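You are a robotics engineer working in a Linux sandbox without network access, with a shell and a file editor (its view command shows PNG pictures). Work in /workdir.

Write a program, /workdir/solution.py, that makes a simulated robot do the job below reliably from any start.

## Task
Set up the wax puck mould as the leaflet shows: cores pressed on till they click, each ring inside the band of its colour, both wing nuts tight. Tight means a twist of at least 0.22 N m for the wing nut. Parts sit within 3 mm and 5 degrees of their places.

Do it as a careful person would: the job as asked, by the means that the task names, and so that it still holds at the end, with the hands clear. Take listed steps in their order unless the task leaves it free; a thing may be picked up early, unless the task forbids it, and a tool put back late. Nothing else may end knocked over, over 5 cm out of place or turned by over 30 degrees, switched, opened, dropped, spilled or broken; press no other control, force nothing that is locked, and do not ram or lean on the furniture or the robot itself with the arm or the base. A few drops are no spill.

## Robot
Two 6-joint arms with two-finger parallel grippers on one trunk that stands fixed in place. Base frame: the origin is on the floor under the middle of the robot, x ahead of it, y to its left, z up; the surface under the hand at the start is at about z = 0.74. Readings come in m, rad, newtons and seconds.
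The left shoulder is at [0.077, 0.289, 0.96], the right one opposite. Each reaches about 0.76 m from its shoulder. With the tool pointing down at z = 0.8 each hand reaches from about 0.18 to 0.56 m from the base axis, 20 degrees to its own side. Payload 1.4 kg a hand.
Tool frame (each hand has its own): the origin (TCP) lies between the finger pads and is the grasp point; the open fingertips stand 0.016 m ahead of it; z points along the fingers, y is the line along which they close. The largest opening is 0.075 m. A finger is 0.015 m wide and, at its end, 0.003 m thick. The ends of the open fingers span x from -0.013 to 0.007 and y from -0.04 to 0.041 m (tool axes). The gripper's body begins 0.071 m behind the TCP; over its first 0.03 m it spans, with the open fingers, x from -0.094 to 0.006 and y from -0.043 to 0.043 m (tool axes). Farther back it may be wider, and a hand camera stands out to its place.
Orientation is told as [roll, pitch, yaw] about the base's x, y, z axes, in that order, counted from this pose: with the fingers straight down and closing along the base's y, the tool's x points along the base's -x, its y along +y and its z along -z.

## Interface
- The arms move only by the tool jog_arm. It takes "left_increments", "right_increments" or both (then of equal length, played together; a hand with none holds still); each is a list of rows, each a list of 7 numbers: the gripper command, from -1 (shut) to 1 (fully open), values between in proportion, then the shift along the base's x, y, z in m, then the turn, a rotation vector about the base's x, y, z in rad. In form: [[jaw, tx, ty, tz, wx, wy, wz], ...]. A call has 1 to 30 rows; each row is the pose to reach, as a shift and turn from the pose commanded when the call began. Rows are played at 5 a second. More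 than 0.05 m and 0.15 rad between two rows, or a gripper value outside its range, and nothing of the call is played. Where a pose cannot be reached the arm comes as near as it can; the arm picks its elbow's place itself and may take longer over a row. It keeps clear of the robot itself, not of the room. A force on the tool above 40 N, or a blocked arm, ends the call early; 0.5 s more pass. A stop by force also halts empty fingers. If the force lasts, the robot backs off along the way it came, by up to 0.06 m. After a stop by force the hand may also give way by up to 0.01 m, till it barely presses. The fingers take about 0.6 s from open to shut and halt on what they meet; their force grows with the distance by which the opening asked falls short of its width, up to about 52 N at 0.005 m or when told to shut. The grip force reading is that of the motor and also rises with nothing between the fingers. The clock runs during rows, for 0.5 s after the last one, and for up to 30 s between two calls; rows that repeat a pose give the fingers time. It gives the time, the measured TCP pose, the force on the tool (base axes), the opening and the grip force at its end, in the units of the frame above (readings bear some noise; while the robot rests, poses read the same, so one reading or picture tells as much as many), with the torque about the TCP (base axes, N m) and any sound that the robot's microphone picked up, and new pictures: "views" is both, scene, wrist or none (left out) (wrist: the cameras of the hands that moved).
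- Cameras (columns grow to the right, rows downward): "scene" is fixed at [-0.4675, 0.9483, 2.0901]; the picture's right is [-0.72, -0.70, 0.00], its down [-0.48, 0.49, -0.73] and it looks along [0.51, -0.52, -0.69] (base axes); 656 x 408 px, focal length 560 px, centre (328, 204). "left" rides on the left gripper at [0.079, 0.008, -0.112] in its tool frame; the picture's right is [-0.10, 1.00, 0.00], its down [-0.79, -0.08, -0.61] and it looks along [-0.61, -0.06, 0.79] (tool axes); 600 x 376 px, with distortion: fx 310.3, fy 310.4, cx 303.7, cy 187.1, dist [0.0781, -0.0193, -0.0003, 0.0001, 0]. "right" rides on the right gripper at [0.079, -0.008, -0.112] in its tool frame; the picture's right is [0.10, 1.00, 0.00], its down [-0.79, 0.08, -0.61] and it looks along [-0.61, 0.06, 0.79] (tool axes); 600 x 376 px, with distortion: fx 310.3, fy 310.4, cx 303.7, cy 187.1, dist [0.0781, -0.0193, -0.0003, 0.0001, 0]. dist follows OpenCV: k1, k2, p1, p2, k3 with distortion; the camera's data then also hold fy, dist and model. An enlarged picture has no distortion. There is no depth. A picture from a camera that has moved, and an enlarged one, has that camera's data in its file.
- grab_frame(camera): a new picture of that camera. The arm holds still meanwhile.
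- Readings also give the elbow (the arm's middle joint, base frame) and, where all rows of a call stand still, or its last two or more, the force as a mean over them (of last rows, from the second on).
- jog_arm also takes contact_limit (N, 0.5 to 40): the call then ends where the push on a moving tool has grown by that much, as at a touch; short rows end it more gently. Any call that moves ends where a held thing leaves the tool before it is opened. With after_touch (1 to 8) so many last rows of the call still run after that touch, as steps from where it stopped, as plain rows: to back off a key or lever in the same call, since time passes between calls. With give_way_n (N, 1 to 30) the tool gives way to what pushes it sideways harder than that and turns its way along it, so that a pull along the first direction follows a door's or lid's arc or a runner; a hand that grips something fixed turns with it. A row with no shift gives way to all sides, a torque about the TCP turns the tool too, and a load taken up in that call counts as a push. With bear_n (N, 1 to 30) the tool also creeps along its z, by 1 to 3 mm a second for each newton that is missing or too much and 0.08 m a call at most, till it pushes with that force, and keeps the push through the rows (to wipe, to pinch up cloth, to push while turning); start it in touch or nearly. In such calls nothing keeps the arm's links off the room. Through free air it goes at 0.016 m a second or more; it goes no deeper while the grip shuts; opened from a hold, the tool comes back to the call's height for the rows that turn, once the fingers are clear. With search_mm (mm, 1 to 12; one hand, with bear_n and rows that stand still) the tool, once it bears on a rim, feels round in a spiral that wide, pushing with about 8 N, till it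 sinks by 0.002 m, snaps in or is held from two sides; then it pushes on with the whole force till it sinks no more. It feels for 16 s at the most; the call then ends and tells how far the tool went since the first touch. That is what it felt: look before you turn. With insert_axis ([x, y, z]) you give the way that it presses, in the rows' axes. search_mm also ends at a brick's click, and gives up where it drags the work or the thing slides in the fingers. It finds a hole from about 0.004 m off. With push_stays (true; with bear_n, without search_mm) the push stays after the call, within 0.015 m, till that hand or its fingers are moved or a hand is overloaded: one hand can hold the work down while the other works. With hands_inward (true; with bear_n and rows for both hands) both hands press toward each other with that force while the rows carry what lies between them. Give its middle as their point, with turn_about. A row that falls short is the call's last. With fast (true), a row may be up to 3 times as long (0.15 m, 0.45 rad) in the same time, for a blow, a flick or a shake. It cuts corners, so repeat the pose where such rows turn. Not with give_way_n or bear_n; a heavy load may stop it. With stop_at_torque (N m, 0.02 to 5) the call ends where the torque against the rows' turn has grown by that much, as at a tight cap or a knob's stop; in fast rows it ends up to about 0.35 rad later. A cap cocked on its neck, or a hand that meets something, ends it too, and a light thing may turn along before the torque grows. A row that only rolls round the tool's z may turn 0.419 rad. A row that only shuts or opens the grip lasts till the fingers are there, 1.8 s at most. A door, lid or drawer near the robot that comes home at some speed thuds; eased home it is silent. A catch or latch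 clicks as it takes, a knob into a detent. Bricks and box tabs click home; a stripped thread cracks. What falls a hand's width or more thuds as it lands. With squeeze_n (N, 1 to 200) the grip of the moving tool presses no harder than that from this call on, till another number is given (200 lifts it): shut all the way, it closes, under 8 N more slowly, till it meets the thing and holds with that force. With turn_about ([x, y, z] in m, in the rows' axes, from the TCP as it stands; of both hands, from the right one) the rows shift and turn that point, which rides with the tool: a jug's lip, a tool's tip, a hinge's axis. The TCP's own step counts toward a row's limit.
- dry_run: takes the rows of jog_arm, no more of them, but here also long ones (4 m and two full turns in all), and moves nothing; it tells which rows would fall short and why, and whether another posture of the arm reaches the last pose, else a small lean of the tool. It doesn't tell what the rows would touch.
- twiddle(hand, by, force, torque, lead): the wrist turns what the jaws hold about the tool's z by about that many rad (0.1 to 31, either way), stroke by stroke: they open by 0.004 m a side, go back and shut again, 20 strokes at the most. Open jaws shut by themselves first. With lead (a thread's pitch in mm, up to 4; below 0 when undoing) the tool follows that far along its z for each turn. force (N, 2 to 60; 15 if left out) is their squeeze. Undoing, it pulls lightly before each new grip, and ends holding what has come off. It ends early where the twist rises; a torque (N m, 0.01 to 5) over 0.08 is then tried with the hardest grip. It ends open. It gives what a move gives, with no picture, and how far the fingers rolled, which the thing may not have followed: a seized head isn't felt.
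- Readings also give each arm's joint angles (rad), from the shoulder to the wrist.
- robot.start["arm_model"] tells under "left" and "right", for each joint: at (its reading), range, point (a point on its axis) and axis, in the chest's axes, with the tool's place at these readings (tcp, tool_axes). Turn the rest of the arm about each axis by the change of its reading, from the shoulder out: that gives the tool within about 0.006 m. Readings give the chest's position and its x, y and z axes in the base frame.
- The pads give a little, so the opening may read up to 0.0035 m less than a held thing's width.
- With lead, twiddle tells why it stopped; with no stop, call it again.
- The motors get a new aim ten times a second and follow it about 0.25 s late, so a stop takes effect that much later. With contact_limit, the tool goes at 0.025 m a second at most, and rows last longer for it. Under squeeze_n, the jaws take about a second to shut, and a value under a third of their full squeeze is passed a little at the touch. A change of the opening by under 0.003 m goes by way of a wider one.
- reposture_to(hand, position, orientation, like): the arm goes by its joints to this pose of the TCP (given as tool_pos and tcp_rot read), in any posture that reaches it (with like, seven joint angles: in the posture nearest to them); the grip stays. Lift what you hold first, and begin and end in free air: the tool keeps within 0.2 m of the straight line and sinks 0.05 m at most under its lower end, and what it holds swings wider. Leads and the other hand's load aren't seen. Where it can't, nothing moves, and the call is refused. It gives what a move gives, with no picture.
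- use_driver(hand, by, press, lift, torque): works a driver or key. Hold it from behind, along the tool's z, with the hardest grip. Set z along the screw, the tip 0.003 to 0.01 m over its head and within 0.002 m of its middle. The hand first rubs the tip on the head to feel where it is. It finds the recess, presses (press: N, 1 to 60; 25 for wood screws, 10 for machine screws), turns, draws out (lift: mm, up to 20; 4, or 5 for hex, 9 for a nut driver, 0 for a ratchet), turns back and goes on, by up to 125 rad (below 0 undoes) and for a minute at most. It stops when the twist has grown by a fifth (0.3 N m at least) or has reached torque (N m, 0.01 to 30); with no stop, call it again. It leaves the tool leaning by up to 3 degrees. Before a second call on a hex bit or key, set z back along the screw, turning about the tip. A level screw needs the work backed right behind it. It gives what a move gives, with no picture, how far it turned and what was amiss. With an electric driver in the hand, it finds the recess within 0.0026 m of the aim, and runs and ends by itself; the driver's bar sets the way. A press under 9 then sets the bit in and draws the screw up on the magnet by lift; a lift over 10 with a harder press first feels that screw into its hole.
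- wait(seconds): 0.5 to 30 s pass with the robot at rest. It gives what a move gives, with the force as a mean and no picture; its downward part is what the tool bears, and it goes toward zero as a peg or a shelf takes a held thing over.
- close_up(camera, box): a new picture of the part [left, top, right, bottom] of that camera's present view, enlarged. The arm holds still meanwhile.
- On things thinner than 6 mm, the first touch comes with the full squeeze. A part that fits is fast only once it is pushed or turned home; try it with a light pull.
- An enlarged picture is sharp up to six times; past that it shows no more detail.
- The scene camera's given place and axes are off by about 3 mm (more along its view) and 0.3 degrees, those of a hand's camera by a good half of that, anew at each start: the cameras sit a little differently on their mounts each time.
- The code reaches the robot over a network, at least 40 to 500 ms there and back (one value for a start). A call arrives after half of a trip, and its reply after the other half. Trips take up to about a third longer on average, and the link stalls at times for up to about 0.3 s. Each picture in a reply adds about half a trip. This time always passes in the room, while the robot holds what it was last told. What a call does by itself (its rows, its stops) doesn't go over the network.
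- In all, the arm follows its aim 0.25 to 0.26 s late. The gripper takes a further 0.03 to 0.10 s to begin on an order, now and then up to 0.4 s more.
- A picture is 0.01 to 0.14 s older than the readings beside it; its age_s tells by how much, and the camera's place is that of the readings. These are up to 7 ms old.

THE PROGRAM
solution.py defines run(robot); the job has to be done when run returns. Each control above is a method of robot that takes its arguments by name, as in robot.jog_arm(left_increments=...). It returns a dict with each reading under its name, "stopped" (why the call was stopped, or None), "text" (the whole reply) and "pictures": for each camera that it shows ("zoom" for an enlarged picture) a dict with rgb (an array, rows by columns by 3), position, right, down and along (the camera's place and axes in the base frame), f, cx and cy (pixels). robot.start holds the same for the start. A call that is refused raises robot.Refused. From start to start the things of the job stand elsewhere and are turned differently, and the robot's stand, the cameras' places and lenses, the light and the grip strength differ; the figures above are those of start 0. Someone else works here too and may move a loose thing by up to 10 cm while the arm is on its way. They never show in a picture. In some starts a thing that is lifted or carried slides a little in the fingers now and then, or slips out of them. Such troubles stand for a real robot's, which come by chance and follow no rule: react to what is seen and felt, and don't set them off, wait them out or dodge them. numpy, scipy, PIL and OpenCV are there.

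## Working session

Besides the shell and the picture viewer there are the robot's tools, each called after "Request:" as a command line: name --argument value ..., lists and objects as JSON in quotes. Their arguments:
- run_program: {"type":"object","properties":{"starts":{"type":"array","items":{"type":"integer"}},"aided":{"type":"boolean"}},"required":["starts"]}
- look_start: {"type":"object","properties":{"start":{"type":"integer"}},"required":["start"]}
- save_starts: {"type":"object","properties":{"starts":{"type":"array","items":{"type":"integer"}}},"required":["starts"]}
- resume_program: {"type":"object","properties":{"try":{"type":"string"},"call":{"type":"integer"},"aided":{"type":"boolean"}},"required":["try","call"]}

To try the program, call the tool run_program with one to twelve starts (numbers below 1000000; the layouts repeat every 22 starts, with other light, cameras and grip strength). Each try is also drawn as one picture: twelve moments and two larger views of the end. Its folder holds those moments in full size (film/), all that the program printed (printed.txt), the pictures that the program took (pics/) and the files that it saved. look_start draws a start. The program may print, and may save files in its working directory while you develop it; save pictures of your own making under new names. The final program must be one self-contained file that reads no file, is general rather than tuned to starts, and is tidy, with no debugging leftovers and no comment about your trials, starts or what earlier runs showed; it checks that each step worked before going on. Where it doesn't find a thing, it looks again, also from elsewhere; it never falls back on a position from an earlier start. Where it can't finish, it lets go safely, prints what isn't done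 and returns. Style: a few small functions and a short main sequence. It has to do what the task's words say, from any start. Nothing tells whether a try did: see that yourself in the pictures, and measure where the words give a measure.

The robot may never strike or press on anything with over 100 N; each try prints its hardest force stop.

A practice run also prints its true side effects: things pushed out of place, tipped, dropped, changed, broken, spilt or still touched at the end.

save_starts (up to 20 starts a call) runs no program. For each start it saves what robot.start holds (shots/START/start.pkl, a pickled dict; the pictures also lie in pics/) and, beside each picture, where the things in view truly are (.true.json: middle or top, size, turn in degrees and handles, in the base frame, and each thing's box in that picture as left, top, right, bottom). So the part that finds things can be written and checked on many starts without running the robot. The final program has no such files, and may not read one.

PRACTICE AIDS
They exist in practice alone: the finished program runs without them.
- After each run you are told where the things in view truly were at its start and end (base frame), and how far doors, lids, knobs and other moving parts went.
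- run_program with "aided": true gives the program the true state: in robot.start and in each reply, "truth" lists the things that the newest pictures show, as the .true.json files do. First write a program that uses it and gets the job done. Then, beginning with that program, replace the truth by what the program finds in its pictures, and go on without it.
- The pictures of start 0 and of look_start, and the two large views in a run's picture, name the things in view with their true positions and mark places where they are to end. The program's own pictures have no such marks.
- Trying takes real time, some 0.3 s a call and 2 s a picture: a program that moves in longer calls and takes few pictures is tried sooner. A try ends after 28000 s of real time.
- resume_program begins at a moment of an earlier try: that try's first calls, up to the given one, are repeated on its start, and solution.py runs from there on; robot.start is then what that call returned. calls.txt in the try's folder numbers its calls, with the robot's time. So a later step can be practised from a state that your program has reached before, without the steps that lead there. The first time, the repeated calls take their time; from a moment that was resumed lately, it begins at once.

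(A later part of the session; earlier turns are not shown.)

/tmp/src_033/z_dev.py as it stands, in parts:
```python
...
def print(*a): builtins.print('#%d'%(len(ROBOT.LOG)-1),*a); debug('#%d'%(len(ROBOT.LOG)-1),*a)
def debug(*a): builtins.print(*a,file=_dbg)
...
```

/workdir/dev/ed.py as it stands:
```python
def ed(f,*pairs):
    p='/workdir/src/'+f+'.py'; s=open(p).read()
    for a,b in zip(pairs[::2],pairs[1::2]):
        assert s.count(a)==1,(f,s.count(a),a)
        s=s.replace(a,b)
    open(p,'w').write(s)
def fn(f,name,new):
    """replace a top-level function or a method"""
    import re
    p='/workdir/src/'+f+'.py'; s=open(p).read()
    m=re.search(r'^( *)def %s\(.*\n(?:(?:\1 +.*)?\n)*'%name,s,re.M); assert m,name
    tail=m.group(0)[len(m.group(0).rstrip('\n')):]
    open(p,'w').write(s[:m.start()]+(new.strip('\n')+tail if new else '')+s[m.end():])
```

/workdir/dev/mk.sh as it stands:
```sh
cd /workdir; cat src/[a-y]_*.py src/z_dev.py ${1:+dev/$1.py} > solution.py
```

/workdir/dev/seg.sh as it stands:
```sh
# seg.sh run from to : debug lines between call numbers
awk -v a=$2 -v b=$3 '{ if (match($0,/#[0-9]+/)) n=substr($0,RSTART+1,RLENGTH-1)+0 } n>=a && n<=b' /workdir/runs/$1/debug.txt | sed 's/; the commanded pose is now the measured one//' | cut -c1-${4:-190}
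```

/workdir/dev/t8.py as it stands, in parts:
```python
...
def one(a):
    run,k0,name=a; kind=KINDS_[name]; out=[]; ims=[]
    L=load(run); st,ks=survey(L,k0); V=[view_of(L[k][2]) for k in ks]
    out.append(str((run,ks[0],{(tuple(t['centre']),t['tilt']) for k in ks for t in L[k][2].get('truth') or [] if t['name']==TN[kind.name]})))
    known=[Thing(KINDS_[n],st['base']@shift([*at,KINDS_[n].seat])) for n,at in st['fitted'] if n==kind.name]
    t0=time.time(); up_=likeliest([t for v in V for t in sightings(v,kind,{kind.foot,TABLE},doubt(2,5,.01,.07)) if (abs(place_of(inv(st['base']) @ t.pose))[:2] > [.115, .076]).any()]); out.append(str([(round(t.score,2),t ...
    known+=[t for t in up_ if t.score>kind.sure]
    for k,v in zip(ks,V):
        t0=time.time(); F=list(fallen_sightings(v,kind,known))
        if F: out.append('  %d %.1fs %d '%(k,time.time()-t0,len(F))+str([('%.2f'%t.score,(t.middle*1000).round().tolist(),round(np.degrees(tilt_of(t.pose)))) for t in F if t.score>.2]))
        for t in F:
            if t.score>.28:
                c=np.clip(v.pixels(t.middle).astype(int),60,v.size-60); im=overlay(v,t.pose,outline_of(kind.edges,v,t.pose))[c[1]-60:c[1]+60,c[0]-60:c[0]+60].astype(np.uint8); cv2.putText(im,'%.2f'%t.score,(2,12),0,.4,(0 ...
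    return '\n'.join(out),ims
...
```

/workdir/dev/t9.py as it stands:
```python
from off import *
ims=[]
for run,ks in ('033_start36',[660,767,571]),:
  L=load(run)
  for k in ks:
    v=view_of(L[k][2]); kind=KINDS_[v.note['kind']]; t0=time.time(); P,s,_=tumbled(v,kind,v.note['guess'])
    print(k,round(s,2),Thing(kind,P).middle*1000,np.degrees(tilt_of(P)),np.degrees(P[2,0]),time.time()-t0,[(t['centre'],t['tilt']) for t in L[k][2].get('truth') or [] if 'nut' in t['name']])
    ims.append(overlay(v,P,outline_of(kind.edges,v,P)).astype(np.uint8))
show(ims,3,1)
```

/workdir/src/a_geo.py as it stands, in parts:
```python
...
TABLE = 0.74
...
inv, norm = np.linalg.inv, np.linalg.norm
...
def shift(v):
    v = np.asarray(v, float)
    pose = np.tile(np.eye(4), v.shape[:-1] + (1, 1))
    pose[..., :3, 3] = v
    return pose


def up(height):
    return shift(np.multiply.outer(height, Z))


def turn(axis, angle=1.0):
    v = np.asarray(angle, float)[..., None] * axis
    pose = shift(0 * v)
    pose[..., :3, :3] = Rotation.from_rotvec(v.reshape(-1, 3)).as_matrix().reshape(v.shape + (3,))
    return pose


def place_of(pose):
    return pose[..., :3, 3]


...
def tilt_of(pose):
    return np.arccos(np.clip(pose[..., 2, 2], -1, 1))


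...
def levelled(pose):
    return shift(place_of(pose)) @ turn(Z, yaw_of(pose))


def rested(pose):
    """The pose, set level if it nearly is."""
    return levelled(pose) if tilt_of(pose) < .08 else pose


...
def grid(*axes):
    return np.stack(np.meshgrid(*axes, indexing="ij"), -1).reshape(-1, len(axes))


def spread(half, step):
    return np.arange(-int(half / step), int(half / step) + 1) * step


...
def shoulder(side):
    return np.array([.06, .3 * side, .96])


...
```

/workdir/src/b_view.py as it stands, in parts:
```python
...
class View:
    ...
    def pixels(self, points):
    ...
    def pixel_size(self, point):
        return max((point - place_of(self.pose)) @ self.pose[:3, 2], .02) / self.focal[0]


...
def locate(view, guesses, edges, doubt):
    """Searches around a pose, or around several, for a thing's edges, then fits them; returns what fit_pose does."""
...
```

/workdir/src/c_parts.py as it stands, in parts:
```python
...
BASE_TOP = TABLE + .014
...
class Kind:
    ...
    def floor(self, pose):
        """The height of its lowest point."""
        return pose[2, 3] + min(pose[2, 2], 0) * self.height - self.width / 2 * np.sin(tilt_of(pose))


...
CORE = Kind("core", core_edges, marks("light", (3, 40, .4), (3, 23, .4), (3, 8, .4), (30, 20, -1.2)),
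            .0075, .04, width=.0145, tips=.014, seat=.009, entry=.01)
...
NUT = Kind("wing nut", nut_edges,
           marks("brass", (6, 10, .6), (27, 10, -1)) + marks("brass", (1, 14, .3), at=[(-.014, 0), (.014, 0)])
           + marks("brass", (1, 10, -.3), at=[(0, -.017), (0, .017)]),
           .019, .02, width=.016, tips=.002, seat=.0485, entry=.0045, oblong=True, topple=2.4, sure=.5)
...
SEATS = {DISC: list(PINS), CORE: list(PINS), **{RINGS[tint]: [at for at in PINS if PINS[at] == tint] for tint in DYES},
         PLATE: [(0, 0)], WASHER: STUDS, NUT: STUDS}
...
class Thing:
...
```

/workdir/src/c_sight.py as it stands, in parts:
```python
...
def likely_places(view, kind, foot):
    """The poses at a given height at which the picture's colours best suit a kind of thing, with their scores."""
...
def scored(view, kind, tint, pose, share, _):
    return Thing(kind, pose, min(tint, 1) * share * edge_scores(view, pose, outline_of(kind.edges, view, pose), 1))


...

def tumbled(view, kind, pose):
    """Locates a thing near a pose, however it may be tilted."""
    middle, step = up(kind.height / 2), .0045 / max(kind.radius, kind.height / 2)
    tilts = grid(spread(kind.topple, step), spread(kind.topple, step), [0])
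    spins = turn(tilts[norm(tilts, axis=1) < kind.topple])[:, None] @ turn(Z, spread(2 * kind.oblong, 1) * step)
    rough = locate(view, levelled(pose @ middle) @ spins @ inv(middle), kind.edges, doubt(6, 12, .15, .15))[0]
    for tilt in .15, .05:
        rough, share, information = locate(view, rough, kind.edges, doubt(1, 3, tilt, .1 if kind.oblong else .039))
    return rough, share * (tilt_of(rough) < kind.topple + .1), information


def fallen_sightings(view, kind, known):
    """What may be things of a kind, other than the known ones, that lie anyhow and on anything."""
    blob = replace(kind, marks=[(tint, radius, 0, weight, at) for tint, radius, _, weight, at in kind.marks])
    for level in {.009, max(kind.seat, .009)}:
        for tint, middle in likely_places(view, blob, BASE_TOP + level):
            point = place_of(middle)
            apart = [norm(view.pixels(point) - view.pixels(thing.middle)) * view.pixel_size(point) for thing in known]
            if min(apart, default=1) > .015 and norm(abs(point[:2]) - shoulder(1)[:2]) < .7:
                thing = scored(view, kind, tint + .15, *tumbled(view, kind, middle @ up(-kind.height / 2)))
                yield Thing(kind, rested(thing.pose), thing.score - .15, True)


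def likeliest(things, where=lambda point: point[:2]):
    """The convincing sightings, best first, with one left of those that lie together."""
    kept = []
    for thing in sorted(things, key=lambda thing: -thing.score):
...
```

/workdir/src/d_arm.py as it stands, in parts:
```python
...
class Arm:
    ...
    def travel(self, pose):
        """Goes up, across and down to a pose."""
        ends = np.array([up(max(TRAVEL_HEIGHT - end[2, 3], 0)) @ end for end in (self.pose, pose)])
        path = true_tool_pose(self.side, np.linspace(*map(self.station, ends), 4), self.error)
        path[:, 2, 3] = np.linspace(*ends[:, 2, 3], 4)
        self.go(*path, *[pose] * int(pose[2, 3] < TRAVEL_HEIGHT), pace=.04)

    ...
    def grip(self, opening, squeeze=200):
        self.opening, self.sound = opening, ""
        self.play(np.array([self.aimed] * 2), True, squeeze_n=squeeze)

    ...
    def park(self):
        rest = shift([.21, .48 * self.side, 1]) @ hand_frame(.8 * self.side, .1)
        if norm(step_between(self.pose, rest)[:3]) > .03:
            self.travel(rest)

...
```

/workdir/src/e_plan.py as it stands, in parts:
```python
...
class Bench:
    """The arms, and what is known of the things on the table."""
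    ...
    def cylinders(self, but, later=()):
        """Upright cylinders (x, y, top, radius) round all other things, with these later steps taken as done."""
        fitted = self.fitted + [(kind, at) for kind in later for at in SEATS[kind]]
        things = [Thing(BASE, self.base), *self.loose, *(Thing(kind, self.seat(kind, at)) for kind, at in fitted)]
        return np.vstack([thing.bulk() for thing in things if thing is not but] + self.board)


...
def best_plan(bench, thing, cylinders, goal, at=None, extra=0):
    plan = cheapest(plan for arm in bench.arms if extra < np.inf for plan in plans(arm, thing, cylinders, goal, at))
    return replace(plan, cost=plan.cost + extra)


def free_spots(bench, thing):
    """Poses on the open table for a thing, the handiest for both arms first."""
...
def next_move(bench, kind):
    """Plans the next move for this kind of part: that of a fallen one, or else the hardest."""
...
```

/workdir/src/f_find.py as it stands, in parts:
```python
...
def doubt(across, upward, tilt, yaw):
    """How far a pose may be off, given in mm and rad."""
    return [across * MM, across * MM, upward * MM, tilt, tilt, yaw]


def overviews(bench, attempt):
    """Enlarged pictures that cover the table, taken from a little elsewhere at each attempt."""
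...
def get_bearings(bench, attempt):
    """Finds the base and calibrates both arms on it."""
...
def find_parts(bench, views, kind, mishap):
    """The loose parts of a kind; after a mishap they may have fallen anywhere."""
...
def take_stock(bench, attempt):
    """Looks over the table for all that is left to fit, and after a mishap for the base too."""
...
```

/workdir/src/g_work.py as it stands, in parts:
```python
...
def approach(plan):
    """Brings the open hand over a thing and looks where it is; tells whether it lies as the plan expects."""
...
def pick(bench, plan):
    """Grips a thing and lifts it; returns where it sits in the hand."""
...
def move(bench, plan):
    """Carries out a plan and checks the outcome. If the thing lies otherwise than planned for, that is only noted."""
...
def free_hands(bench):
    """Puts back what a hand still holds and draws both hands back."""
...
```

View /tmp/a.png

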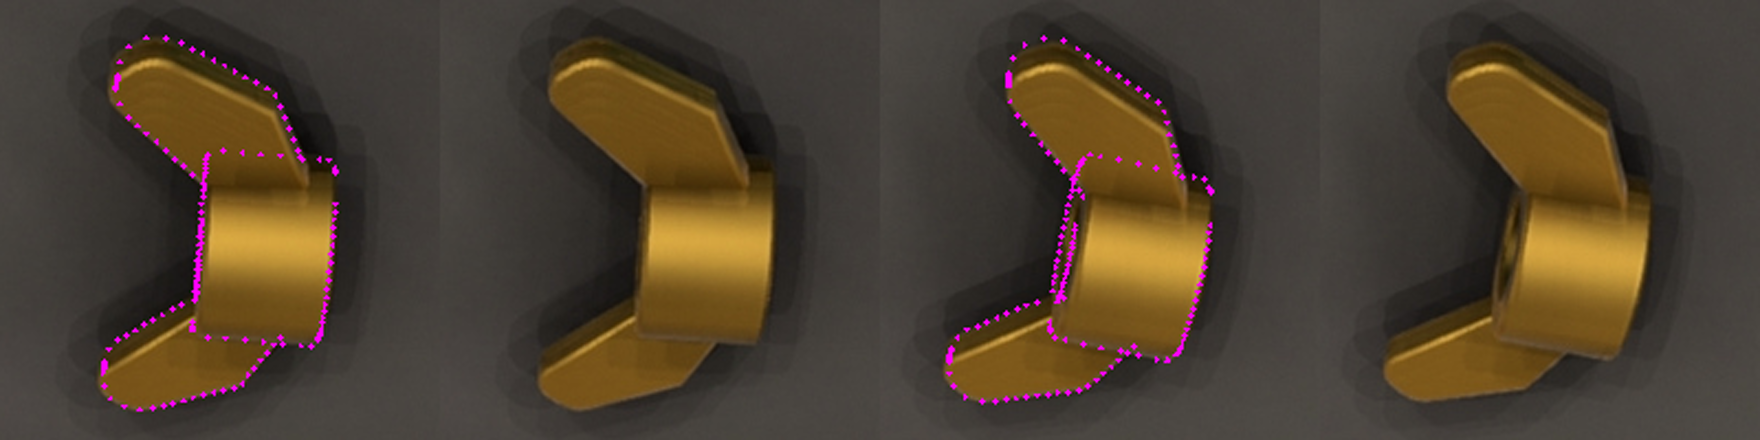

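```bash
cd /workdir/dev && python3 - <<'E'
from ed import *
fn('c_sight','tumbled','''
def tumbled(view, kind, pose):
    """Locates a thing near a pose, however it may be tilted."""
    middle, step = up(kind.height / 2), .0045 / max(kind.radius, kind.height / 2)
    tilts = grid(spread(kind.topple, step), spread(kind.topple, step), [0])
    spins = turn(tilts[norm(tilts, axis=1) < kind.topple])[:, None] @ turn(Z, spread(kind.oblong, 1) * 1.3 * step)
    rough = locate(view, levelled(pose @ middle) @ spins @ inv(middle), kind.edges, doubt(6, 12, .15, .15))[0]
    sight = place_of(rough @ middle - view.pose)
    fits = [locate(view, shift(farther * sight) @ rough, kind.edges, doubt(1, 3, .1, .07)) for farther in spread(.09, .02)]
    seen, share, information = max(fits, key=lambda fit: fit[1])
    return seen, share * (tilt_of(seen) < kind.topple + .1), information
''')
fn('c_sight','fallen_sightings','''
def fallen_sightings(view, kind, known):
    """What may be things of a kind, other than the known ones, that lie anyhow and on anything."""
    def new(point):
        apart = [norm(view.pixels(point) - view.pixels(thing.middle)) * view.pixel_size(point) for thing in known]
        return min(apart, default=1) > .015 and norm(abs(point[:2]) - shoulder(1)[:2]) < .7

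    blob = replace(kind, marks=[(tint, radius, 0, weight, at) for tint, radius, _, weight, at in kind.marks])
    for level in {.009, max(kind.seat, .009)}:
        for tint, middle in likely_places(view, blob, BASE_TOP + level):
            if new(place_of(middle)):
                thing = scored(view, kind, tint + .15, *tumbled(view, kind, middle @ up(-kind.height / 2)))
                if new(thing.middle):
                    yield Thing(kind, rested(thing.pose), thing.score - .15, True)
''')
E
OMP_NUM_THREADS=1 python3 t9.py; cp /tmp/a.png /tmp/b.png; OMP_NUM_THREADS=1 python3 t8.py nw | grep -v '\[\]$'
```

```text
660 0.67 [548.67 254.71 746.87] 92.1168460614584 -5.722669448668515 12.477417469024658 []
767 0.72 [547.56 253.73 749.75] 93.09193886046388 -6.574881831120447 11.30737018585205 []
571 0.85 [509.79 155.56 810.26] 55.27934102432707 20.62076841854053 10.824895143508911 []
('033_start36', 545, set())
[(np.float64(0.6), array([ 0.41, -0.27,  0.75]))] 1 s
  545 17.4s 2 [('0.55', [515.0, 157.0, 806.0], 54), ('0.55', [512.0, 160.0, 812.0], 54)]
  548 17.2s 2 [('0.53', [517.0, 155.0, 801.0], 55), ('0.50', [513.0, 158.0, 808.0], 54)]
('033_start36', 582, set())
[(np.float64(0.56), array([ 0.42, -0.27,  0.75]))] 1 s
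  583 19.4s 2 [('0.27', [549.0, 252.0, 753.0], 80), ('0.42', [562.0, 253.0, 722.0], 77)]
  586 19.0s 2 [('0.26', [545.0, 252.0, 755.0], 88)]
  589 17.8s 2 [('0.23', [486.0, 248.0, 820.0], 102), ('0.23', [541.0, 252.0, 757.0], 86)]
('033_start32', 393, {((0.595, -0.076, 0.742), 0), ((0.341, -0.308, 0.742), 0)})
[(np.float64(0.6), array([ 0.34, -0.31,  0.74])), (np.float64(0.58), array([ 0.59, -0.08,  0.74]))] 3 s
('033_start37', 479, {((0.462, -0.424, 0.742), 0), ((0.366, -0.128, 0.742), 0)})
[(np.float64(0.6), array([ 0.46, -0.43,  0.74])), (np.float64(0.52), array([ 0.36, -0.14,  0.74]))] 2 s
```

```bash
cd /workdir/dev && python3 - <<'E'
from ed import *
ed('c_sight','max(fits, key=lambda fit: fit[1])','max(fits, key=lambda fit: fit[1] + 10 * min(kind.floor(fit[0]), TABLE - .004))')
E
cat > e20.py <<'E'
LIMIT=35
def truth(robot):
    debug('TRUTH',[(t['name'][-4:],t['centre'],t['tilt']) for t in robot.truth or [] if t['tilt']>5])
def go(robot):
    b=Bench(robot); get_bearings(b,0); take_stock(b,0); rng=np.random.default_rng(int(abs(b.base[0,3])*1e6))
    for kind in CORE,NUT,CORE,NUT:
        try:
            t=[t for t in b.loose if t.kind is kind and not t.fallen][0]; spots=free_spots(b,t)[:60]
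            for _ in range(9):
                p=best_plan(b,t,b.cylinders(t),spots[rng.integers(len(spots))])
                if p.cost<5: break
            b.arms[p.arm.side>0].park(); approach(p); held=pick(b,p)
            T=up(.05)@p.end@inv(held); p.arm.travel(T); p.arm.go(T@turn(Y,-.9 if p.lean<.2 else .9)@turn(X,.2),pace=.03); p.arm.grip(.04); b.carrying=None
            t.pose=p.end; t.fallen=True
        except Failed as e: print('drop',e); b.carrying=None
    for a in b.arms: a.tried=[]
    for attempt in range(1,5):
        try:
            free_hands(b); views=overviews(b,attempt)
            debug('TRUTH',{(t['name'][-4:],tuple(t['centre']),t['tilt']) for r in robot.LOG[-30:] for t in r[2].get('truth') or [] if t['tilt']>5})
            b.loose=[]
            for kind in SEATS:
                keep=b.open_steps; b.open_steps=lambda:[kind]; b.loose+=find_parts(b,views,kind,kind in(CORE,NUT)); b.open_steps=keep
            for kind in CORE,NUT:
                for _ in range(9):
                    for t in b.loose: t.fallen=tilt_of(t.pose)>.1
                    if not any(t.fallen for t in b.loose if t.kind is kind): break
                    p=next_move(b,kind)
                    if p.arm: debug('plan leans',[round(np.degrees(np.arcsin(-(T@p.grasp)[2,0]))) for T in (p.start,p.end)],'tilts',round(tilt_of(p.start),2),round(tilt_of(p.end),2))
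                    if p.at: p.thing.pose=levelled(p.thing.pose); continue
                    move(b,p); debug('now tilt',round(tilt_of(p.thing.pose),2))
            free_hands(b); return print('recovered')
        except Failed as e: print('Setback:',e)
E
sh mk.sh e20
```

```text
(no output)
```

Request:
run_program --starts '[0,3,4,7,9,13,14,18]' --aided true

```text
start 0: the program ran to its end; ended at 366 s after 166 calls; force stops 0; side effects: none; picture: runs/034_start0/film.png
truly, at the start (base frame, m): mould base middle [0.476, -0.057, 0.773], turned -91.0 degrees; stamp disc middle [0.458, 0.327, 0.762], turned -92.0 degrees; mould ring middle [0.605, 0.344, 0.755], turned 31.0 degrees; stamp disc middle [0.455, 0.261, 0.762], turned -92.0 degrees; mould ring middle [0.269, 0.225, 0.755], turned -76.0 degrees; stamp disc middle [0.452, 0.195, 0.762], turned -92.0 degrees; mould ring middle [0.54, 0.436, 0.755], turned 166.0 degrees; stamp disc middle [0.45, 0.129, 0.762], turned -92.0 degrees; mould ring middle [0.65, 0.049, 0.755], turned -89.0 degrees; clamp plate middle [0.634, -0.339, 0.756], turned 97.0 degrees; thick washer middle [0.502, -0.22, 0.742], turned -83.0 degrees; mould core middle [0.408, -0.289, 0.76], turned -150.0 degrees; mould core middle [0.446, -0.414, 0.76], turned -94.0 degrees; mould core middle [0.634, -0.104, 0.76], turned 15.0 degrees; mould core middle [0.674, -0.124, 0.76], turned 113.0 degrees; wing nut middle [0.325, -0.061, 0.75], turned 6.0 degrees
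truly, at the end (base frame, m): mould base middle [0.476, -0.057, 0.773], turned -91.0 degrees; mould ring middle [0.605, 0.344, 0.755], turned 31.0 degrees; stamp disc middle [0.455, 0.261, 0.762], turned -92.0 degrees; stamp disc middle [0.452, 0.195, 0.762], turned -92.0 degrees; mould ring middle [0.54, 0.436, 0.755], turned 166.0 degrees; stamp disc middle [0.45, 0.129, 0.762], turned -92.0 degrees; mould ring middle [0.65, 0.049, 0.755], turned -89.0 degrees; clamp plate middle [0.634, -0.339, 0.756], turned 97.0 degrees; thick washer middle [0.502, -0.22, 0.742], turned -83.0 degrees; mould core middle [0.408, -0.289, 0.76], turned -150.0 degrees; mould core middle [0.446, -0.414, 0.76], turned -94.0 degrees; mould core middle [0.223, 0.087, 0.761], turned 86.0 degrees; mould core middle [0.357, -0.411, 0.76], turned -23.0 degrees; wing nut middle [0.338, -0.234, 0.75], turned 173.0 degrees; stamp board middle [0.454, 0.228, 0.749], turned -92.0 degrees
#166 recovered

start 3: the program crashed; ended at 626 s after 238 calls; force stops 0; side effects: none; picture: runs/034_start3/film.png
truly, at the start (base frame, m): mould base middle [0.455, -0.094, 0.773], turned -178.0 degrees; stamp disc middle [0.366, 0.294, 0.762], turned -87.0 degrees; mould ring middle [0.533, 0.29, 0.755], turned -118.0 degrees; stamp disc middle [0.369, 0.228, 0.762], turned -87.0 degrees; mould ring middle [0.567, 0.153, 0.755], turned -171.0 degrees; stamp disc middle [0.372, 0.162, 0.762], turned -87.0 degrees; mould ring middle [0.462, 0.383, 0.755], turned -71.0 degrees; stamp disc middle [0.375, 0.096, 0.762], turned -87.0 degrees; mould ring middle [0.709, 0.25, 0.755], turned -117.0 degrees; clamp plate middle [0.681, -0.409, 0.756], turned 176.0 degrees; thick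 washer middle [0.291, -0.227, 0.742], turned -141.0 degrees; thick washer middle [0.347, -0.367, 0.742], turned -141.0 degrees; mould core middle [0.576, -0.289, 0.76], turned 84.0 degrees; mould core middle [0.449, -0.473, 0.76], turned -128.0 degrees; mould core middle [0.491, -0.499, 0.76], turned -172.0 degrees; mould core middle [0.466, -0.293, 0.76], turned 144.0 degrees
truly, at the end (base frame, m): mould base middle [0.455, -0.094, 0.773], turned -178.0 degrees; mould ring middle [0.533, 0.29, 0.755], turned -118.0 degrees; mould ring middle [0.567, 0.154, 0.755], turned -171.0 degrees; stamp disc middle [0.372, 0.162, 0.762], turned -87.0 degrees; mould ring middle [0.462, 0.383, 0.755], turned -71.0 degrees; stamp disc middle [0.375, 0.096, 0.762], turned -87.0 degrees; mould ring middle [0.709, 0.25, 0.755], turned -117.0 degrees; clamp plate middle [0.681, -0.409, 0.756], turned 176.0 degrees; thick washer middle [0.291, -0.227, 0.742], turned -141.0 degrees; thick washer middle [0.347, -0.367, 0.742], turned -141.0 degrees; mould core middle [0.28, 0.145, 0.76], turned 113.0 degrees; mould core middle [0.449, -0.473, 0.76], turned -128.0 degrees; mould core middle [0.491, -0.499, 0.76], turned -172.0 degrees; mould core middle [0.303, 0.011, 0.747], turned 115.0 degrees; wing nut middle [0.576, -0.22, 0.75], turned 20.0 degrees; wing nut middle [0.266, -0.432, 0.75], turned -98.0 degrees
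#77 drop stopped in row 10 (right hand): the held thing left the tool; the commanded pose is now the measured one
#100 drop the wing nut is not where it was
#208 Setback: stopped in row 1 (left hand): the held thing left the tool; the commanded pose is now the measured one
Traceback (most recent call last):
  File "solution.py", line 1375, in run
    try: (globals().get('go') or _run)(ROBOT)
         ~~~~~~~~~~~~~~~~~~~~~~~~~~~~~^^^^^^^
  File "solution.py", line 1414, in go
    move(b,p); debug('now tilt',round(tilt_of(p.thing.pose),2))
    ~~~~^^^^^
  File "solution.py", line 1368, in g
    def g(bench,*a): ROBOT.note(state=pickle.dumps(state_of(bench))); return f(bench,*a)
                                                                             ~^^^^^^^^^^
  File "solution.py", line 1175, in move
    if not approach(plan):
           ~~~~~~~~^^^^^^
  File "solution.py", line 1052, in approach
    arm.travel(up(thing.kind.overlap + .022) @ plan.start @ plan.grasp)
    ~~~~~~~~~~^^^^^^^^^^^^^^^^^^^^^^^^^^^^^^^^^^^^^^^^^^^^^^^^^^^^^^^^^
  File "solution.py", line 645, in travel
    self.go(*path, *[pose] * int(pose[2, 3] < TRAVEL_HEIGHT), pace=.04)
    ~~~~~~~^^^^^^^^^^^^^^^^^^^^^^^^^^^^^^^^^^^^^^^^^^^^^^^^^^^^^^^^^^^^
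  File "solution.py", line 638, in go
    self.play(self.way(map(self.station, poses), pace))
    ~~~~~~~~~^^^^^^^^^^^^^^^^^^^^^^^^^^^^^^^^^^^^^^^^^^
  File "solution.py", line 627, in play
    self.reply = self.robot.jog_arm(**{f"{self.name}_increments": [[jaw, *row] for row in rows]}, **options)
                 ~~~~~~~~~~~~~~~~~~^^^^^^^^^^^^^^^^^^^^^^^^^^^^^^^^^^^^^^^^^^^^^^^^^^^^^^^^^^^^^^^^^^^^^^^^^
  File "solution.py", line 1349, in f
    if time.time()-T0>LIMIT*60 or len(s.LOG)>1600: raise RuntimeError('dev guard')
                                                   ^^^^^^^^^^^^^^^^^^^^^^^^^^^^^^^
RuntimeError: dev guard

start 4: the simulator could not run this start; take another

start 7: the simulator could not run this start; take another

start 9: the program ran to its end; ended at 366 s after 173 calls; force stops 0; side effects: none; picture: runs/034_start9/film.png
truly, at the start (base frame, m): mould base middle [0.434, -0.182, 0.773], turned 7.0 degrees; stamp disc middle [0.461, 0.162, 0.762], turned -93.0 degrees; mould ring middle [0.549, 0.21, 0.755], turned 84.0 degrees; stamp disc middle [0.457, 0.097, 0.762], turned -93.0 degrees; mould ring middle [0.361, 0.259, 0.755], turned -135.0 degrees; stamp disc middle [0.453, 0.031, 0.762], turned -93.0 degrees; mould ring middle [0.639, 0.067, 0.755], turned -97.0 degrees; stamp disc middle [0.449, -0.035, 0.762], turned -93.0 degrees; mould ring middle [0.62, -0.085, 0.755], turned 44.0 degrees; clamp plate middle [0.628, -0.554, 0.756], turned 27.0 degrees; thick washer middle [0.63, -0.238, 0.742], turned 46.0 degrees; thick washer middle [0.398, -0.521, 0.742], turned -149.0 degrees; mould core middle [0.697, -0.246, 0.76], turned 47.0 degrees; mould core middle [0.265, -0.331, 0.76],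 turned -174.0 degrees; mould core middle [0.491, -0.406, 0.76], turned 105.0 degrees; mould core middle [0.611, -0.3, 0.76], turned -173.0 degrees
truly, at the end (base frame, m): mould base middle [0.434, -0.182, 0.773], turned 7.0 degrees; stamp disc middle [0.461, 0.162, 0.762], turned -93.0 degrees; mould ring middle [0.549, 0.21, 0.755], turned 84.0 degrees; stamp disc middle [0.457, 0.097, 0.762], turned -93.0 degrees; mould ring middle [0.361, 0.259, 0.755], turned -135.0 degrees; stamp disc middle [0.453, 0.031, 0.762], turned -93.0 degrees; mould ring middle [0.639, 0.067, 0.755], turned -97.0 degrees; stamp disc middle [0.449, -0.035, 0.762], turned -93.0 degrees; mould ring middle [0.62, -0.085, 0.755], turned 44.0 degrees; clamp plate middle [0.628, -0.554, 0.756], turned 27.0 degrees; thick washer middle [0.63, -0.238, 0.742], turned 46.0 degrees; thick washer middle [0.398, -0.521, 0.742], turned -149.0 degrees; mould core middle [0.298, -0.451, 0.76], turned -81.0 degrees; mould core middle [0.265, -0.331, 0.76], turned -174.0 degrees; mould core middle [0.491, -0.406, 0.76], turned 105.0 degrees; mould core middle [0.42, -0.361, 0.76], turned 71.0 degrees
#173 recovered

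start 13: the simulator could not run this start; take another

start 14: the program crashed; ended at 292 s after 137 calls; force stops 0; side effects: none; picture: runs/034_start14/film.png
truly, at the start (base frame, m): mould base middle [0.506, 0.05, 0.773], turned -99.0 degrees; stamp disc middle [0.406, 0.452, 0.762], turned -99.0 degrees; mould ring middle [0.65, 0.479, 0.755], turned 47.0 degrees; stamp disc middle [0.397, 0.387, 0.762], turned -99.0 degrees; mould ring middle [0.542, 0.595, 0.755], turned -18.0 degrees; stamp disc middle [0.387, 0.322, 0.762], turned -99.0 degrees; mould ring middle [0.527, 0.263, 0.755], turned -111.0 degrees; stamp disc middle [0.377, 0.256, 0.762], turned -99.0 degrees; mould ring middle [0.67, 0.061, 0.755], turned -19.0 degrees; clamp plate middle [0.589, -0.268, 0.756], turned -86.0 degrees; thick washer middle [0.343, 0.053, 0.742], turned 116.0 degrees; thick washer middle [0.441, -0.185, 0.742], turned 140.0 degrees; mould core middle [0.566, -0.107, 0.76], turned 51.0 degrees; mould core middle [0.395, -0.132, 0.76], turned 105.0 degrees; mould core middle [0.473, -0.119, 0.76], turned 129.0 degrees; mould core middle [0.388, -0.019, 0.76], turned 96.0 degrees
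truly, at the end (base frame, m): mould base middle [0.506, 0.05, 0.773], turned -99.0 degrees; stamp disc middle [0.406, 0.452, 0.762], turned -99.0 degrees; mould ring middle [0.65, 0.479, 0.755], turned 47.0 degrees; stamp disc middle [0.397, 0.387, 0.762], turned -99.0 degrees; mould ring middle [0.542, 0.595, 0.755], turned -18.0 degrees; stamp disc middle [0.387, 0.322, 0.762], turned -99.0 degrees; mould ring middle [0.527, 0.263, 0.755], turned -111.0 degrees; stamp disc middle [0.377, 0.256, 0.762], turned -99.0 degrees; mould ring middle [0.67, 0.061, 0.755], turned -19.0 degrees; clamp plate middle [0.589, -0.268, 0.756], turned -86.0 degrees; thick washer middle [0.343, 0.053, 0.742], turned 116.0 degrees; thick washer middle [0.441, -0.185, 0.742], turned 140.0 degrees; mould core middle [0.293, 0.058, 0.747], turned 178.0 degrees; mould core middle [0.395, -0.132, 0.76], turned 105.0 degrees; mould core middle [0.279, 0.076, 0.747], turned 176.0 degrees; mould core middle [0.388, -0.019, 0.76], turned 96.0 degrees
Traceback (most recent call last):
  File "solution.py", line 1375, in run
    try: (globals().get('go') or _run)(ROBOT)
         ~~~~~~~~~~~~~~~~~~~~~~~~~~~~~^^^^^^^
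  File "solution.py", line 1414, in go
    move(b,p); debug('now tilt',round(tilt_of(p.thing.pose),2))
    ~~~~^^^^^
  File "solution.py", line 1368, in g
    def g(bench,*a): ROBOT.note(state=pickle.dumps(state_of(bench))); return f(bench,*a)
                                                                             ~^^^^^^^^^^
  File "solution.py", line 1169, in move
    bench.arms[arm.side > 0].park()
    ~~~~~~~~~~~~~~~~~~~~~~~~~~~~~^^
  File "solution.py", line 669, in park
    self.travel(rest)
    ~~~~~~~~~~~^^^^^^
  File "solution.py", line 645, in travel
    self.go(*path, *[pose] * int(pose[2, 3] < TRAVEL_HEIGHT), pace=.04)
    ~~~~~~~^^^^^^^^^^^^^^^^^^^^^^^^^^^^^^^^^^^^^^^^^^^^^^^^^^^^^^^^^^^^
  File "solution.py", line 638, in go
    self.play(self.way(map(self.station, poses), pace))
    ~~~~~~~~~^^^^^^^^^^^^^^^^^^^^^^^^^^^^^^^^^^^^^^^^^^
  File "solution.py", line 627, in play
    self.reply = self.robot.jog_arm(**{f"{self.name}_increments": [[jaw, *row] for row in rows]}, **options)
                 ~~~~~~~~~~~~~~~~~~^^^^^^^^^^^^^^^^^^^^^^^^^^^^^^^^^^^^^^^^^^^^^^^^^^^^^^^^^^^^^^^^^^^^^^^^^
  File "solution.py", line 1349, in f
    if time.time()-T0>LIMIT*60 or len(s.LOG)>1600: raise RuntimeError('dev guard')
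                                                   ^^^^^^^^^^^^^^^^^^^^^^^^^^^^^^^
RuntimeError: dev guard

start 18: the program ran to its end; ended at 196 s after 97 calls; force stops 0; side effects: none; picture: runs/034_start18/film.png
truly, at the start (base frame, m): mould base middle [0.495, 0.1, 0.773], turned -90.0 degrees; stamp disc middle [0.448, 0.509, 0.762], turned -88.0 degrees; mould ring middle [0.572, 0.312, 0.755], turned -125.0 degrees; stamp disc middle [0.45, 0.443, 0.762], turned -88.0 degrees; mould ring middle [0.355, 0.343, 0.755], turned -179.0 degrees; stamp disc middle [0.453, 0.378, 0.762], turned -88.0 degrees; mould ring middle [0.61, 0.401, 0.755], turned -102.0 degrees; stamp disc middle [0.455, 0.312, 0.762], turned -88.0 degrees; mould ring middle [0.651, 0.192, 0.755], turned -149.0 degrees; clamp plate middle [0.603, -0.155, 0.756], turned -86.0 degrees; thick washer middle [0.432, -0.14, 0.742], turned 146.0 degrees; thick washer middle [0.364, 0.157, 0.742], turned 49.0 degrees; mould core middle [0.341, -0.309, 0.76], turned 31.0 degrees; mould core middle [0.483, -0.079, 0.76], turned -29.0 degrees; mould core middle [0.371, -0.091, 0.76], turned -83.0 degrees; mould core middle [0.367, -0.267, 0.76], turned -144.0 degrees
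truly, at the end (base frame, m): mould base middle [0.495, 0.1, 0.773], turned -90.0 degrees; stamp disc middle [0.448, 0.509, 0.762], turned -88.0 degrees; mould ring middle [0.572, 0.312, 0.755], turned -125.0 degrees; stamp disc middle [0.45, 0.443, 0.762], turned -88.0 degrees; mould ring middle [0.355, 0.343, 0.755], turned -179.0 degrees; stamp disc middle [0.453, 0.378, 0.762], turned -88.0 degrees; mould ring middle [0.61, 0.401, 0.755], turned -102.0 degrees; stamp disc middle [0.455, 0.312, 0.762], turned -88.0 degrees; mould ring middle [0.651, 0.192, 0.755], turned -149.0 degrees; clamp plate middle [0.603, -0.155, 0.756], turned -86.0 degrees; thick washer middle [0.432, -0.14, 0.742], turned 146.0 degrees; thick washer middle [0.364, 0.157, 0.742], turned 49.0 degrees; mould core middle [0.327, 0.035, 0.747], turned 148.0 degrees; mould core middle [0.483, -0.079, 0.76], turned -29.0 degrees; mould core middle [0.371, -0.091, 0.76], turned -83.0 degrees; mould core middle [0.367, -0.267, 0.76], turned -144.0 degrees
#66 drop the wing nut is not where it was
#68 drop the core is not where it was
#70 drop the wing nut is not where it was
#97 recovered
```

```bash
cd /workdir/dev; for s in 0 9 14 18 3; do echo "=== $s"; sh seg.sh 034_start$s 55 999 230 | grep -vE "^(disc|orange|teal|clamp|washer)"; done; ls ../runs | tail -8
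```

```text
=== 0
  #58 see core 0.81 [ 0.8  0.6 -0.4 -7.7  1.4  0.3]
  grasp miss [ 1.044  0.568 -0.429]
  #60 see core 0.92 [-0.2  0.3  2.6 -1.5 15.9 -0. ]
  #67 see wing nut 0.83 [ 3.5 -6.3  0.2 13.8  0.8 19.1]
  #71 see wing nut 0.83 [-1.2 -0.7  1.8 -2.7  5.9  3.2]
  grasp miss [-0.948 -0.573  1.996]
  #73 see wing nut 0.82 [-0.5 -0.2  0.7 14.   3.3 -3.6]
  #80 see core 1.00 [  2.    1.5   2.3   0.6 -27.7   1.4]
  #88 see core 0.90 [ 0.1  0.5 -0.2 -7.8 -0.5  0.3]
  grasp miss [ 0.404  0.341 -4.2  ]
  #90 see core 0.89 [ -1.3  -0.3   0.5 -13.9  41.7   0.2]
  #96 see wing nut 0.75 [  0.3   2.9   0.6 -10.1   4.6 -13.4]
  #100 see wing nut 0.79 [-0.2  0.2  0.4 -8.1 11.7  3.8]
  grasp miss [-0.447  0.016  0.576]
  #102 see wing nut 0.81 [ -0.4   0.4   0.9 -11.8  -6.8  -0.5]
TRUTH {('core', (0.223, 0.087, 0.761), 27), ('core', (0.291, 0.158, 0.747), 92), (' nut', (0.329, -0.242, 0.799), 53)}
core [(0.76, [0.301, 0.18, 0.743], 1.6), (0.75, [0.237, 0.13, 0.72], 0.76), (0.75, [0.225, 0.104, 0.757], 0.4), (0.7, [0.412, -0.289, 0.743]), (0.67, [0.452, -0.415, 0.742]), (0.46, [0.289, 0.148, 0.755], 1.13)]
wing nut [(0.66, [0.343, -0.235, 0.739]), (0.63, [0.377, 0.359, 0.739])]
plan leans [20, 18] tilts 1.6 1.57
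MOVE core right None cost 7.2 lean 1.25 [0.301 0.18  0.743] #133
  #135 see core 1.00 [-1.8  0.8  8.  -9.3  2.9  5.2]
  #139 see core 1.00 [-1.   0.1 -0.4  5.  -1.6  1.1]
  grasp miss [ 0.951 -0.159 -0.72 ]
  #141 see core 1.00 [  0.3   0.6   1.6  30.4 -11.8   6.7]
  #144 see core 1.00 [ 0.   0.1 -0.7  0.4  1.5 -0.9]
  #149 see core 1.00 [ 0.4 -0.9  3.4 -0.  -7.1 -1.9]
now tilt 1.58
plan leans [50, -40] tilts 1.58 0.0
MOVE core right None cost 4.5 lean 0.70 [ 0.47  -0.361  0.751] #149
  #151 see core 0.99 [   -0.8     0.1    -0.8 -3135.9     3.    -43.6]
  #155 see core 0.97 [  0.9   0.   -1.    0.2 -12.6   0.3]
  grasp miss [-0.685  0.015 -2.129]
  #157 see core 0.65 [-0.3  0.  -0.  -3.2 21.9  3.5]
  #160 see core 0.88 [ -0.1  -1.4  -0.3 -17.6   9.1   0.4]
  #165 see core 1.00 [ -0.6   1.9   3.2 -13.7   8.7  -2.2]
now tilt 0.0
plan leans [55, 12] tilts 0.76 0.0
plan leans [25, 4] tilts 0.4 0.0
#166 recovered
cpu 282 322
=== 9
  #58 see core 0.94 [-0.   0.9 -0.9 -6.1 -2.8  0.6]
  grasp miss [0.461 0.911 0.449]
  #60 see core 0.96 [ -0.9   0.5   0.1   5.5 -25.9  -0.1]
  #66 see wing nut 0.69 [ 0.1  0.6 -0.6  3.2  8.8 21.1]
  #72 see wing nut 0.65 [-1.9 -0.7  2.9  4.8  0.4  3.5]
  grasp miss [-2.314 -0.549  0.304]
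  #78 see wing nut 0.73 [ -0.7   0.4   1.6  -7.9  -4.9 -12.4]
  grasp miss [-0.798  0.069  1.707]
  #80 see wing nut 0.71 [ -0.4   0.    0.6  -2.4   8.7 -11.2]
  #86 see core 0.88 [ -0.6  -0.2   0.9   0.4 -28.3   1.5]
  #91 see core 0.84 [ 0.1  1.7  0.3 -1.6  0.6  0.1]
  grasp miss [0.557 0.238 0.134]
  #93 see core 0.89 [ -1.    0.1  -0.3 -18.1  -0.2   0.6]
  #99 see wing nut 0.79 [ -2.6   0.1   2.3 -14.2  10.8 -32.4]
  #103 see wing nut 0.78 [-0.8 -0.2  1.6 -6.7  6.8  0.4]
  grasp miss [ 0.811 -0.94   1.478]
  #105 see wing nut 0.59 [  0.3   0.3  -0.7 -16.6   6.6  -0.3]
TRUTH {('core', (0.235, 0.184, 0.747), 92), ('core', (0.413, -0.323, 0.747), 92)}
core [(0.77, [0.243, 0.207, 0.748], 1.56), (0.74, [0.431, -0.316, 0.762], 1.36), (0.69, [0.499, -0.405, 0.742]), (0.62, [0.27, -0.33, 0.743]), (0.49, [0.661, -0.583, 0.744], 0.92), (0.45, [0.686, -0.57, 0.747], 0.95)]
wing nut [(0.68, [0.349, -0.014, 0.737]), (0.62, [0.342, 0.101, 0.74])]
plan leans [49, -40] tilts 1.56 0.0
MOVE core right None cost 4.3 lean 0.70 [0.243 0.207 0.748] #136
  #138 see core 1.00 [-1.  -2.1  5.9 51.3 -4.6 23.4]
  #142 see core 0.74 [-1.   1.3  0.3 -7.3  0.8 10.4]
  grasp miss [ 1.127  1.016 -1.442]
  #144 see core 0.64 [ 0.7 -0.8 -0.7 -3.   1.6 -3.2]
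  #148 see core 0.74 [  1.3   0.7   1.2  25.1 -21.3   4.2]
  #153 see core 1.00 [ 0.3 -0.4  4.3  1.6  4.8 -6.1]
now tilt 0.0
plan leans [38, -40] tilts 1.36 0.0
MOVE core right None cost 3.6 lean 0.70 [ 0.431 -0.316  0.762] #153
  #155 see core 1.00 [   4.1   -4.2  -11.8  112.3 -206.1   59. ]
now tilt 1.57
plan leans [50, -40] tilts 1.57 0.0
MOVE core right None cost 6.4 lean 0.70 [ 0.435 -0.321  0.75 ] #155
  #157 see core 0.92 [-0.8  0.4  0.2 -0.5  4.3  5. ]
  #162 see core 0.70 [ 0.3  0.5  0.7  1.  -7.3  5. ]
  grasp miss [-1.304 -0.254  1.282]
  #164 see core 0.61 [ 1.4  0.5 -0.5 -0.1 -2.2  5.7]
  #167 see core 0.74 [ -0.7   0.    1.7 -21.4  16.6   0.6]
  #172 see core 1.00 [ 2.1 -0.4  2.7  4.5  2.6 -3.2]
now tilt 0.0
#173 recovered
cpu 336 327
=== 14
  #62 see core 0.91 [  0.4   1.   -0.5  -3.9 -14.    4.3]
  grasp miss [ 0.991  0.857 -2.732]
  #64 see core 0.99 [ -1.2  -0.7   0.7   9.  -13.   -0.4]
  #70 see wing nut 0.86 [ -0.7   2.1   0.8 -27.3  -4.1  -3.3]
  #74 see wing nut 0.72 [  0.2  -0.8  -0.2 -11.4   2.8 -12.5]
  grasp miss [ 0.971 -1.77  -0.704]
  #76 see wing nut 0.57 [-0.7  0.   0.4 11.3  0.3 12.4]
  #82 see core 1.00 [  0.6   4.4  -0.7  -1.4 -12.5   2.2]
  #87 see core 0.98 [  0.4   0.1  -0.4  -1.3 -11.9   3.2]
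  grasp miss [-1.25  -0.594 -0.552]
  #89 see core 0.99 [ 0.5  0.   1.1 -9.2 -4.1  0. ]
  #95 see wing nut 0.80 [  0.8   0.7   0.2 -27.4   8.   -1.8]
  #99 see wing nut 0.73 [ -0.5   0.1   0.6 -13.7   5.7  -4.1]
  grasp miss [-0.313 -0.964  0.763]
  #101 see wing nut 0.66 [  2.3  -0.8  -0.6 -13.4   6.3   4.3]
TRUTH {('core', (0.293, 0.058, 0.747), 92), ('core', (0.279, 0.076, 0.747), 92)}
core [(0.84, [0.378, -0.026, 0.74]), (0.82, [0.387, -0.136, 0.742]), (0.73, [0.261, 0.034, 0.767], 1.73), (0.7, [0.282, 0.04, 0.75], 1.49), (0.7, [0.279, 0.027, 0.755], 0.35), (0.35, [0.67, 0.052, 0.742], 0.83)]
wing nut [(0.32, [0.209, 0.065, 0.742], 1.37), (0.29, [0.362, 0.222, 0.783], 1.53), (0.28, [0.372, 0.373, 0.757], 0.89), (0.26, [0.394, 0.309, 0.741], 0.66), (0.26, [0.401, 0.453, 0.803], 2.24)]
plan leans [55, -44] tilts 1.73 0.0
MOVE core left None cost 6.6 lean 0.77 [0.261 0.034 0.767] #132
  #134 see core 0.75 [    9.7    28.7   -17.1  -559.9   386.1 -2960. ]
now tilt 1.94
plan leans [21, 0] tilts 1.94 1.57
MOVE core right None cost 7.5 lean 1.57 [0.27  0.063 0.75 ] #134
  #137 see core 0.94 [   12.1   -27.4     0.5     5.2   476.  -3071.9]
now tilt 1.63
plan leans [4, 0] tilts 1.63 1.57
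MOVE core left None cost 8.5 lean 1.57 [0.282 0.035 0.751] #137
cpu 667 323
=== 18
  #58 see core 0.94 [ -0.    0.2  -0.6 -19.5  -1.    3.3]
  grasp miss [ 1.102 -0.299 -0.823]
  #60 see core 0.97 [ -0.2  -0.2   0.7   1.2 -18.9   0.4]
  #66 see wing nut 0.00 [ 0.  0.  0.  0.  0. -0.]
#66 drop the wing nut is not where it was
  #68 see core 0.00 [0. 0. 0. 0. 0. 0.]
#68 drop the core is not where it was
  #70 see wing nut 0.00 [0. 0. 0. 0. 0. 0.]
#70 drop the wing nut is not where it was
TRUTH {('core', (0.327, 0.035, 0.747), 92)}
core [(0.89, [0.475, -0.079, 0.741]), (0.88, [0.364, -0.092, 0.741]), (0.84, [0.361, -0.266, 0.744]), (0.76, [0.309, 0.022, 0.74]), (0.3, [0.834, 0.336, 0.732]), (0.27, [0.323, 0.043, 0.735])]
wing nut [(0.6, [0.293, -0.162, 0.737]), (0.54, [0.475, -0.131, 0.738])]
#97 recovered
cpu 53 322
=== 3
  #58 see core 0.96 [  0.4   0.5  -1.   -7.1 -10.8   2.5]
  grasp miss [ 1.407 -0.23   0.104]
  #60 see core 0.99 [  0.2   0.2   1.9   5.2 -10.1  -0.1]
  #66 see wing nut 0.83 [ -0.9   0.3   1.6 -11.7 -14.6  19.9]
  #72 see wing nut 0.74 [ -1.3  -0.3   1.2 -12.7  -3.3  -7.1]
  grasp miss [-1.275 -1.128  1.758]
  #74 see wing nut 0.77 [  0.3  -0.2  -1.5 -14.9 -16.9 -10. ]
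  #77 stopped: stopped in row 10 (right hand): the held thing left the tool
#77 drop stopped in row 10 (right hand): the held thing left the tool
  #79 see core 0.70 [ -3.2   0.9  -0.1  -7.6 -20.1   1. ]
  #83 see core 0.82 [  1.3  -0.2   0.  -11.1   4.8   0.1]
  grasp miss [1.95  0.298 0.37 ]
  #87 see core 0.79 [  0.3  -0.1  -0.2 -10.    2.4   0.6]
  grasp miss [-2.252  0.77  -3.086]
  #91 see core 0.84 [ -0.    0.2   0.5 -10.9   5.3   0.3]
  grasp miss [ 0.052 -0.452  2.175]
  #93 see core 1.00 [-0.9  0.2 -0.6  1.3 40.3 -0.7]
  #100 see wing nut 0.00 [-3.3 -2.7  0.8  0.9  0.2 14. ]
#100 drop the wing nut is not where it was
TRUTH {('core', (0.576, 0.111, 0.747), 92), ('core', (0.489, -0.33, 0.747), 92)}
core [(0.77, [0.461, -0.323, 0.768], 1.79), (0.69, [0.476, -0.48, 0.764], 1.61), (0.69, [0.44, -0.459, 0.758], 0.09), (0.69, [0.577, 0.095, 0.762], 2.05), (0.4, [0.671, 0.012, 0.75], 0.86), (0.35, [0.698, 0.267, 0.764], 0.81)]
wing nut [(0.65, [0.264, -0.43, 0.74]), (0.6, [0.575, -0.215, 0.738])]
plan leans [6, 19] tilts 1.79 1.57
MOVE core right None cost 7.3 lean 1.90 [ 0.461 -0.323  0.768] #127
  #129 see core 1.00 [   4.    -5.8  -17.3 2973.5  367.6 -441.9]
now tilt 1.64
plan leans [32, 36] tilts 1.64 1.57
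MOVE core right None cost 7.8 lean 2.20 [ 0.465 -0.329  0.75 ] #129
  #131 see core 1.00 [ -0.7   0.3  -0.5   3.6 -22.5   2.9]
  #136 see core 0.99 [ 0.  -0.1 -0.6  1.1 -6.5 -0.9]
  grasp miss [ 0.41  -0.146  0.85 ]
  #138 see core 0.99 [-1.1 -0.4 -0.3 -0.1  1.4 -0.8]
  #141 see core 0.97 [ 0.8  0.2  0.   3.2 -0.4 -0.7]
  #146 see core 1.00 [ -2.1  -1.    3.5 -33.6   1.7 -12.7]
now tilt 1.6
plan leans [48, -44] tilts 1.6 0.0
MOVE core left None cost 5.1 lean 0.77 [0.268 0.129 0.751] #146
  #149 see core 0.94 [ 4.2  2.1 -2.2 13.4 -0.2 -2.9]
  #153 see core 0.83 [-0.  -0.5 -1.4 -0.2 -0.  -2.8]
  grasp miss [-1.217  0.072 -0.577]
  #155 see core 0.61 [ -0.1  -3.3  -0.3  11.2 -10.8  14.1]
  #158 see core 0.75 [  0.6   1.4   4.  -13.3  14.5  -5.2]
  #163 see core 1.00 [-0.2 -0.4  0.8 11.2 10.8 -8.7]
now tilt 0.0
plan leans [16, 19] tilts 1.61 1.57
MOVE core right None cost 8.0 lean 1.90 [ 0.476 -0.48   0.764] #163
  #166 see core 1.00 [   11.9   -16.6   -18.4   807.8 -1781.3  1859.3]
now tilt 0.0
plan leans [28, 0] tilts 2.05 1.57
MOVE core left None cost 10.3 lean 1.57 [0.577 0.095 0.762] #166
  #169 see core 0.69 [   12.7    20.2   -12.1 -2051.3  1615.   -488.1]
now tilt 1.58
plan leans [32, 34] tilts 1.58 1.57
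MOVE core left None cost 23.7 lean 0.98 [0.59  0.115 0.75 ] #169
  #171 see core 1.00 [-0.4  0.3  0.2  1.3  4.2 12.5]
  #175 see core 0.98 [  0.8  -0.3  -1.2  -5.4 -16.3   1. ]
  grasp miss [-1.879 -0.904  0.06 ]
  #177 see core 0.98 [ 0.6  1.2 -0.3 -0.3 -0.8  1.8]
  grasp miss [-2.179 -0.844 -0.02 ]
  #179 see core 0.94 [ 0.   0.5  0.1 -0.  -0.   0.9]
  grasp miss [-2.188 -0.811 -0.023]
  #181 see core 0.91 [-1.9  1.2 -0.9 -1.  14.8 11.2]
  #184 see core 0.92 [ 0.5 -0.3  0.4  1.  -4.4  0.4]
  #189 see core 1.00 [ -0.5   0.4   8.9  -0.1 -20.6  -4.7]
now tilt 1.59
plan leans [51, -40] tilts 1.59 0.0
MOVE core left None cost 4.0 lean 0.70 [0.559 0.45  0.756] #189
  #191 see core 0.90 [ 0.6 -0.4 -1.1  0.  -4.  -3.7]
  #197 see core 0.96 [ 0.5  0.7 -0.9 -0.1 -9.7  1.9]
  grasp miss [-3.614  0.856  1.353]
  #201 see core 0.89 [ 0.3  0.1  0.   0.  -3.6 -0.2]
  grasp miss [ 1.308 -0.145  0.607]
  #203 see core 0.80 [ 0.1 -0.9  0.8  0.4  2.5  5.8]
  #207 see core 0.37 [-2.6 -1.8 -0.9  0.3 35.3 -3. ]
  #208 stopped: stopped in row 1 (left hand): the held thing left the tool
#208 Setback: stopped in row 1 (left hand): the held thing left the tool
TRUTH {('core', (0.303, 0.011, 0.747), 92)}
core [(0.77, [0.449, -0.471, 0.742]), (0.76, [0.304, -0.003, 0.766], 1.44), (0.71, [0.49, -0.498, 0.742]), (0.57, [0.261, 0.17, 0.771], 0.1), (0.46, [0.304, 0.04, 0.76], 1.99), (0.39, [0.439, 0.654, 0.739], 0.66)]
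wing nut [(0.64, [0.265, -0.433, 0.74]), (0.55, [0.574, -0.217, 0.739])]
plan leans [-35, 48] tilts 1.44 0.0
MOVE core left None cost 6.2 lean 0.84 [ 0.304 -0.003  0.766] #238
cpu 675 328
034_start0
034_start13
034_start14
034_start18
034_start3
034_start4
034_start7
034_start9
```

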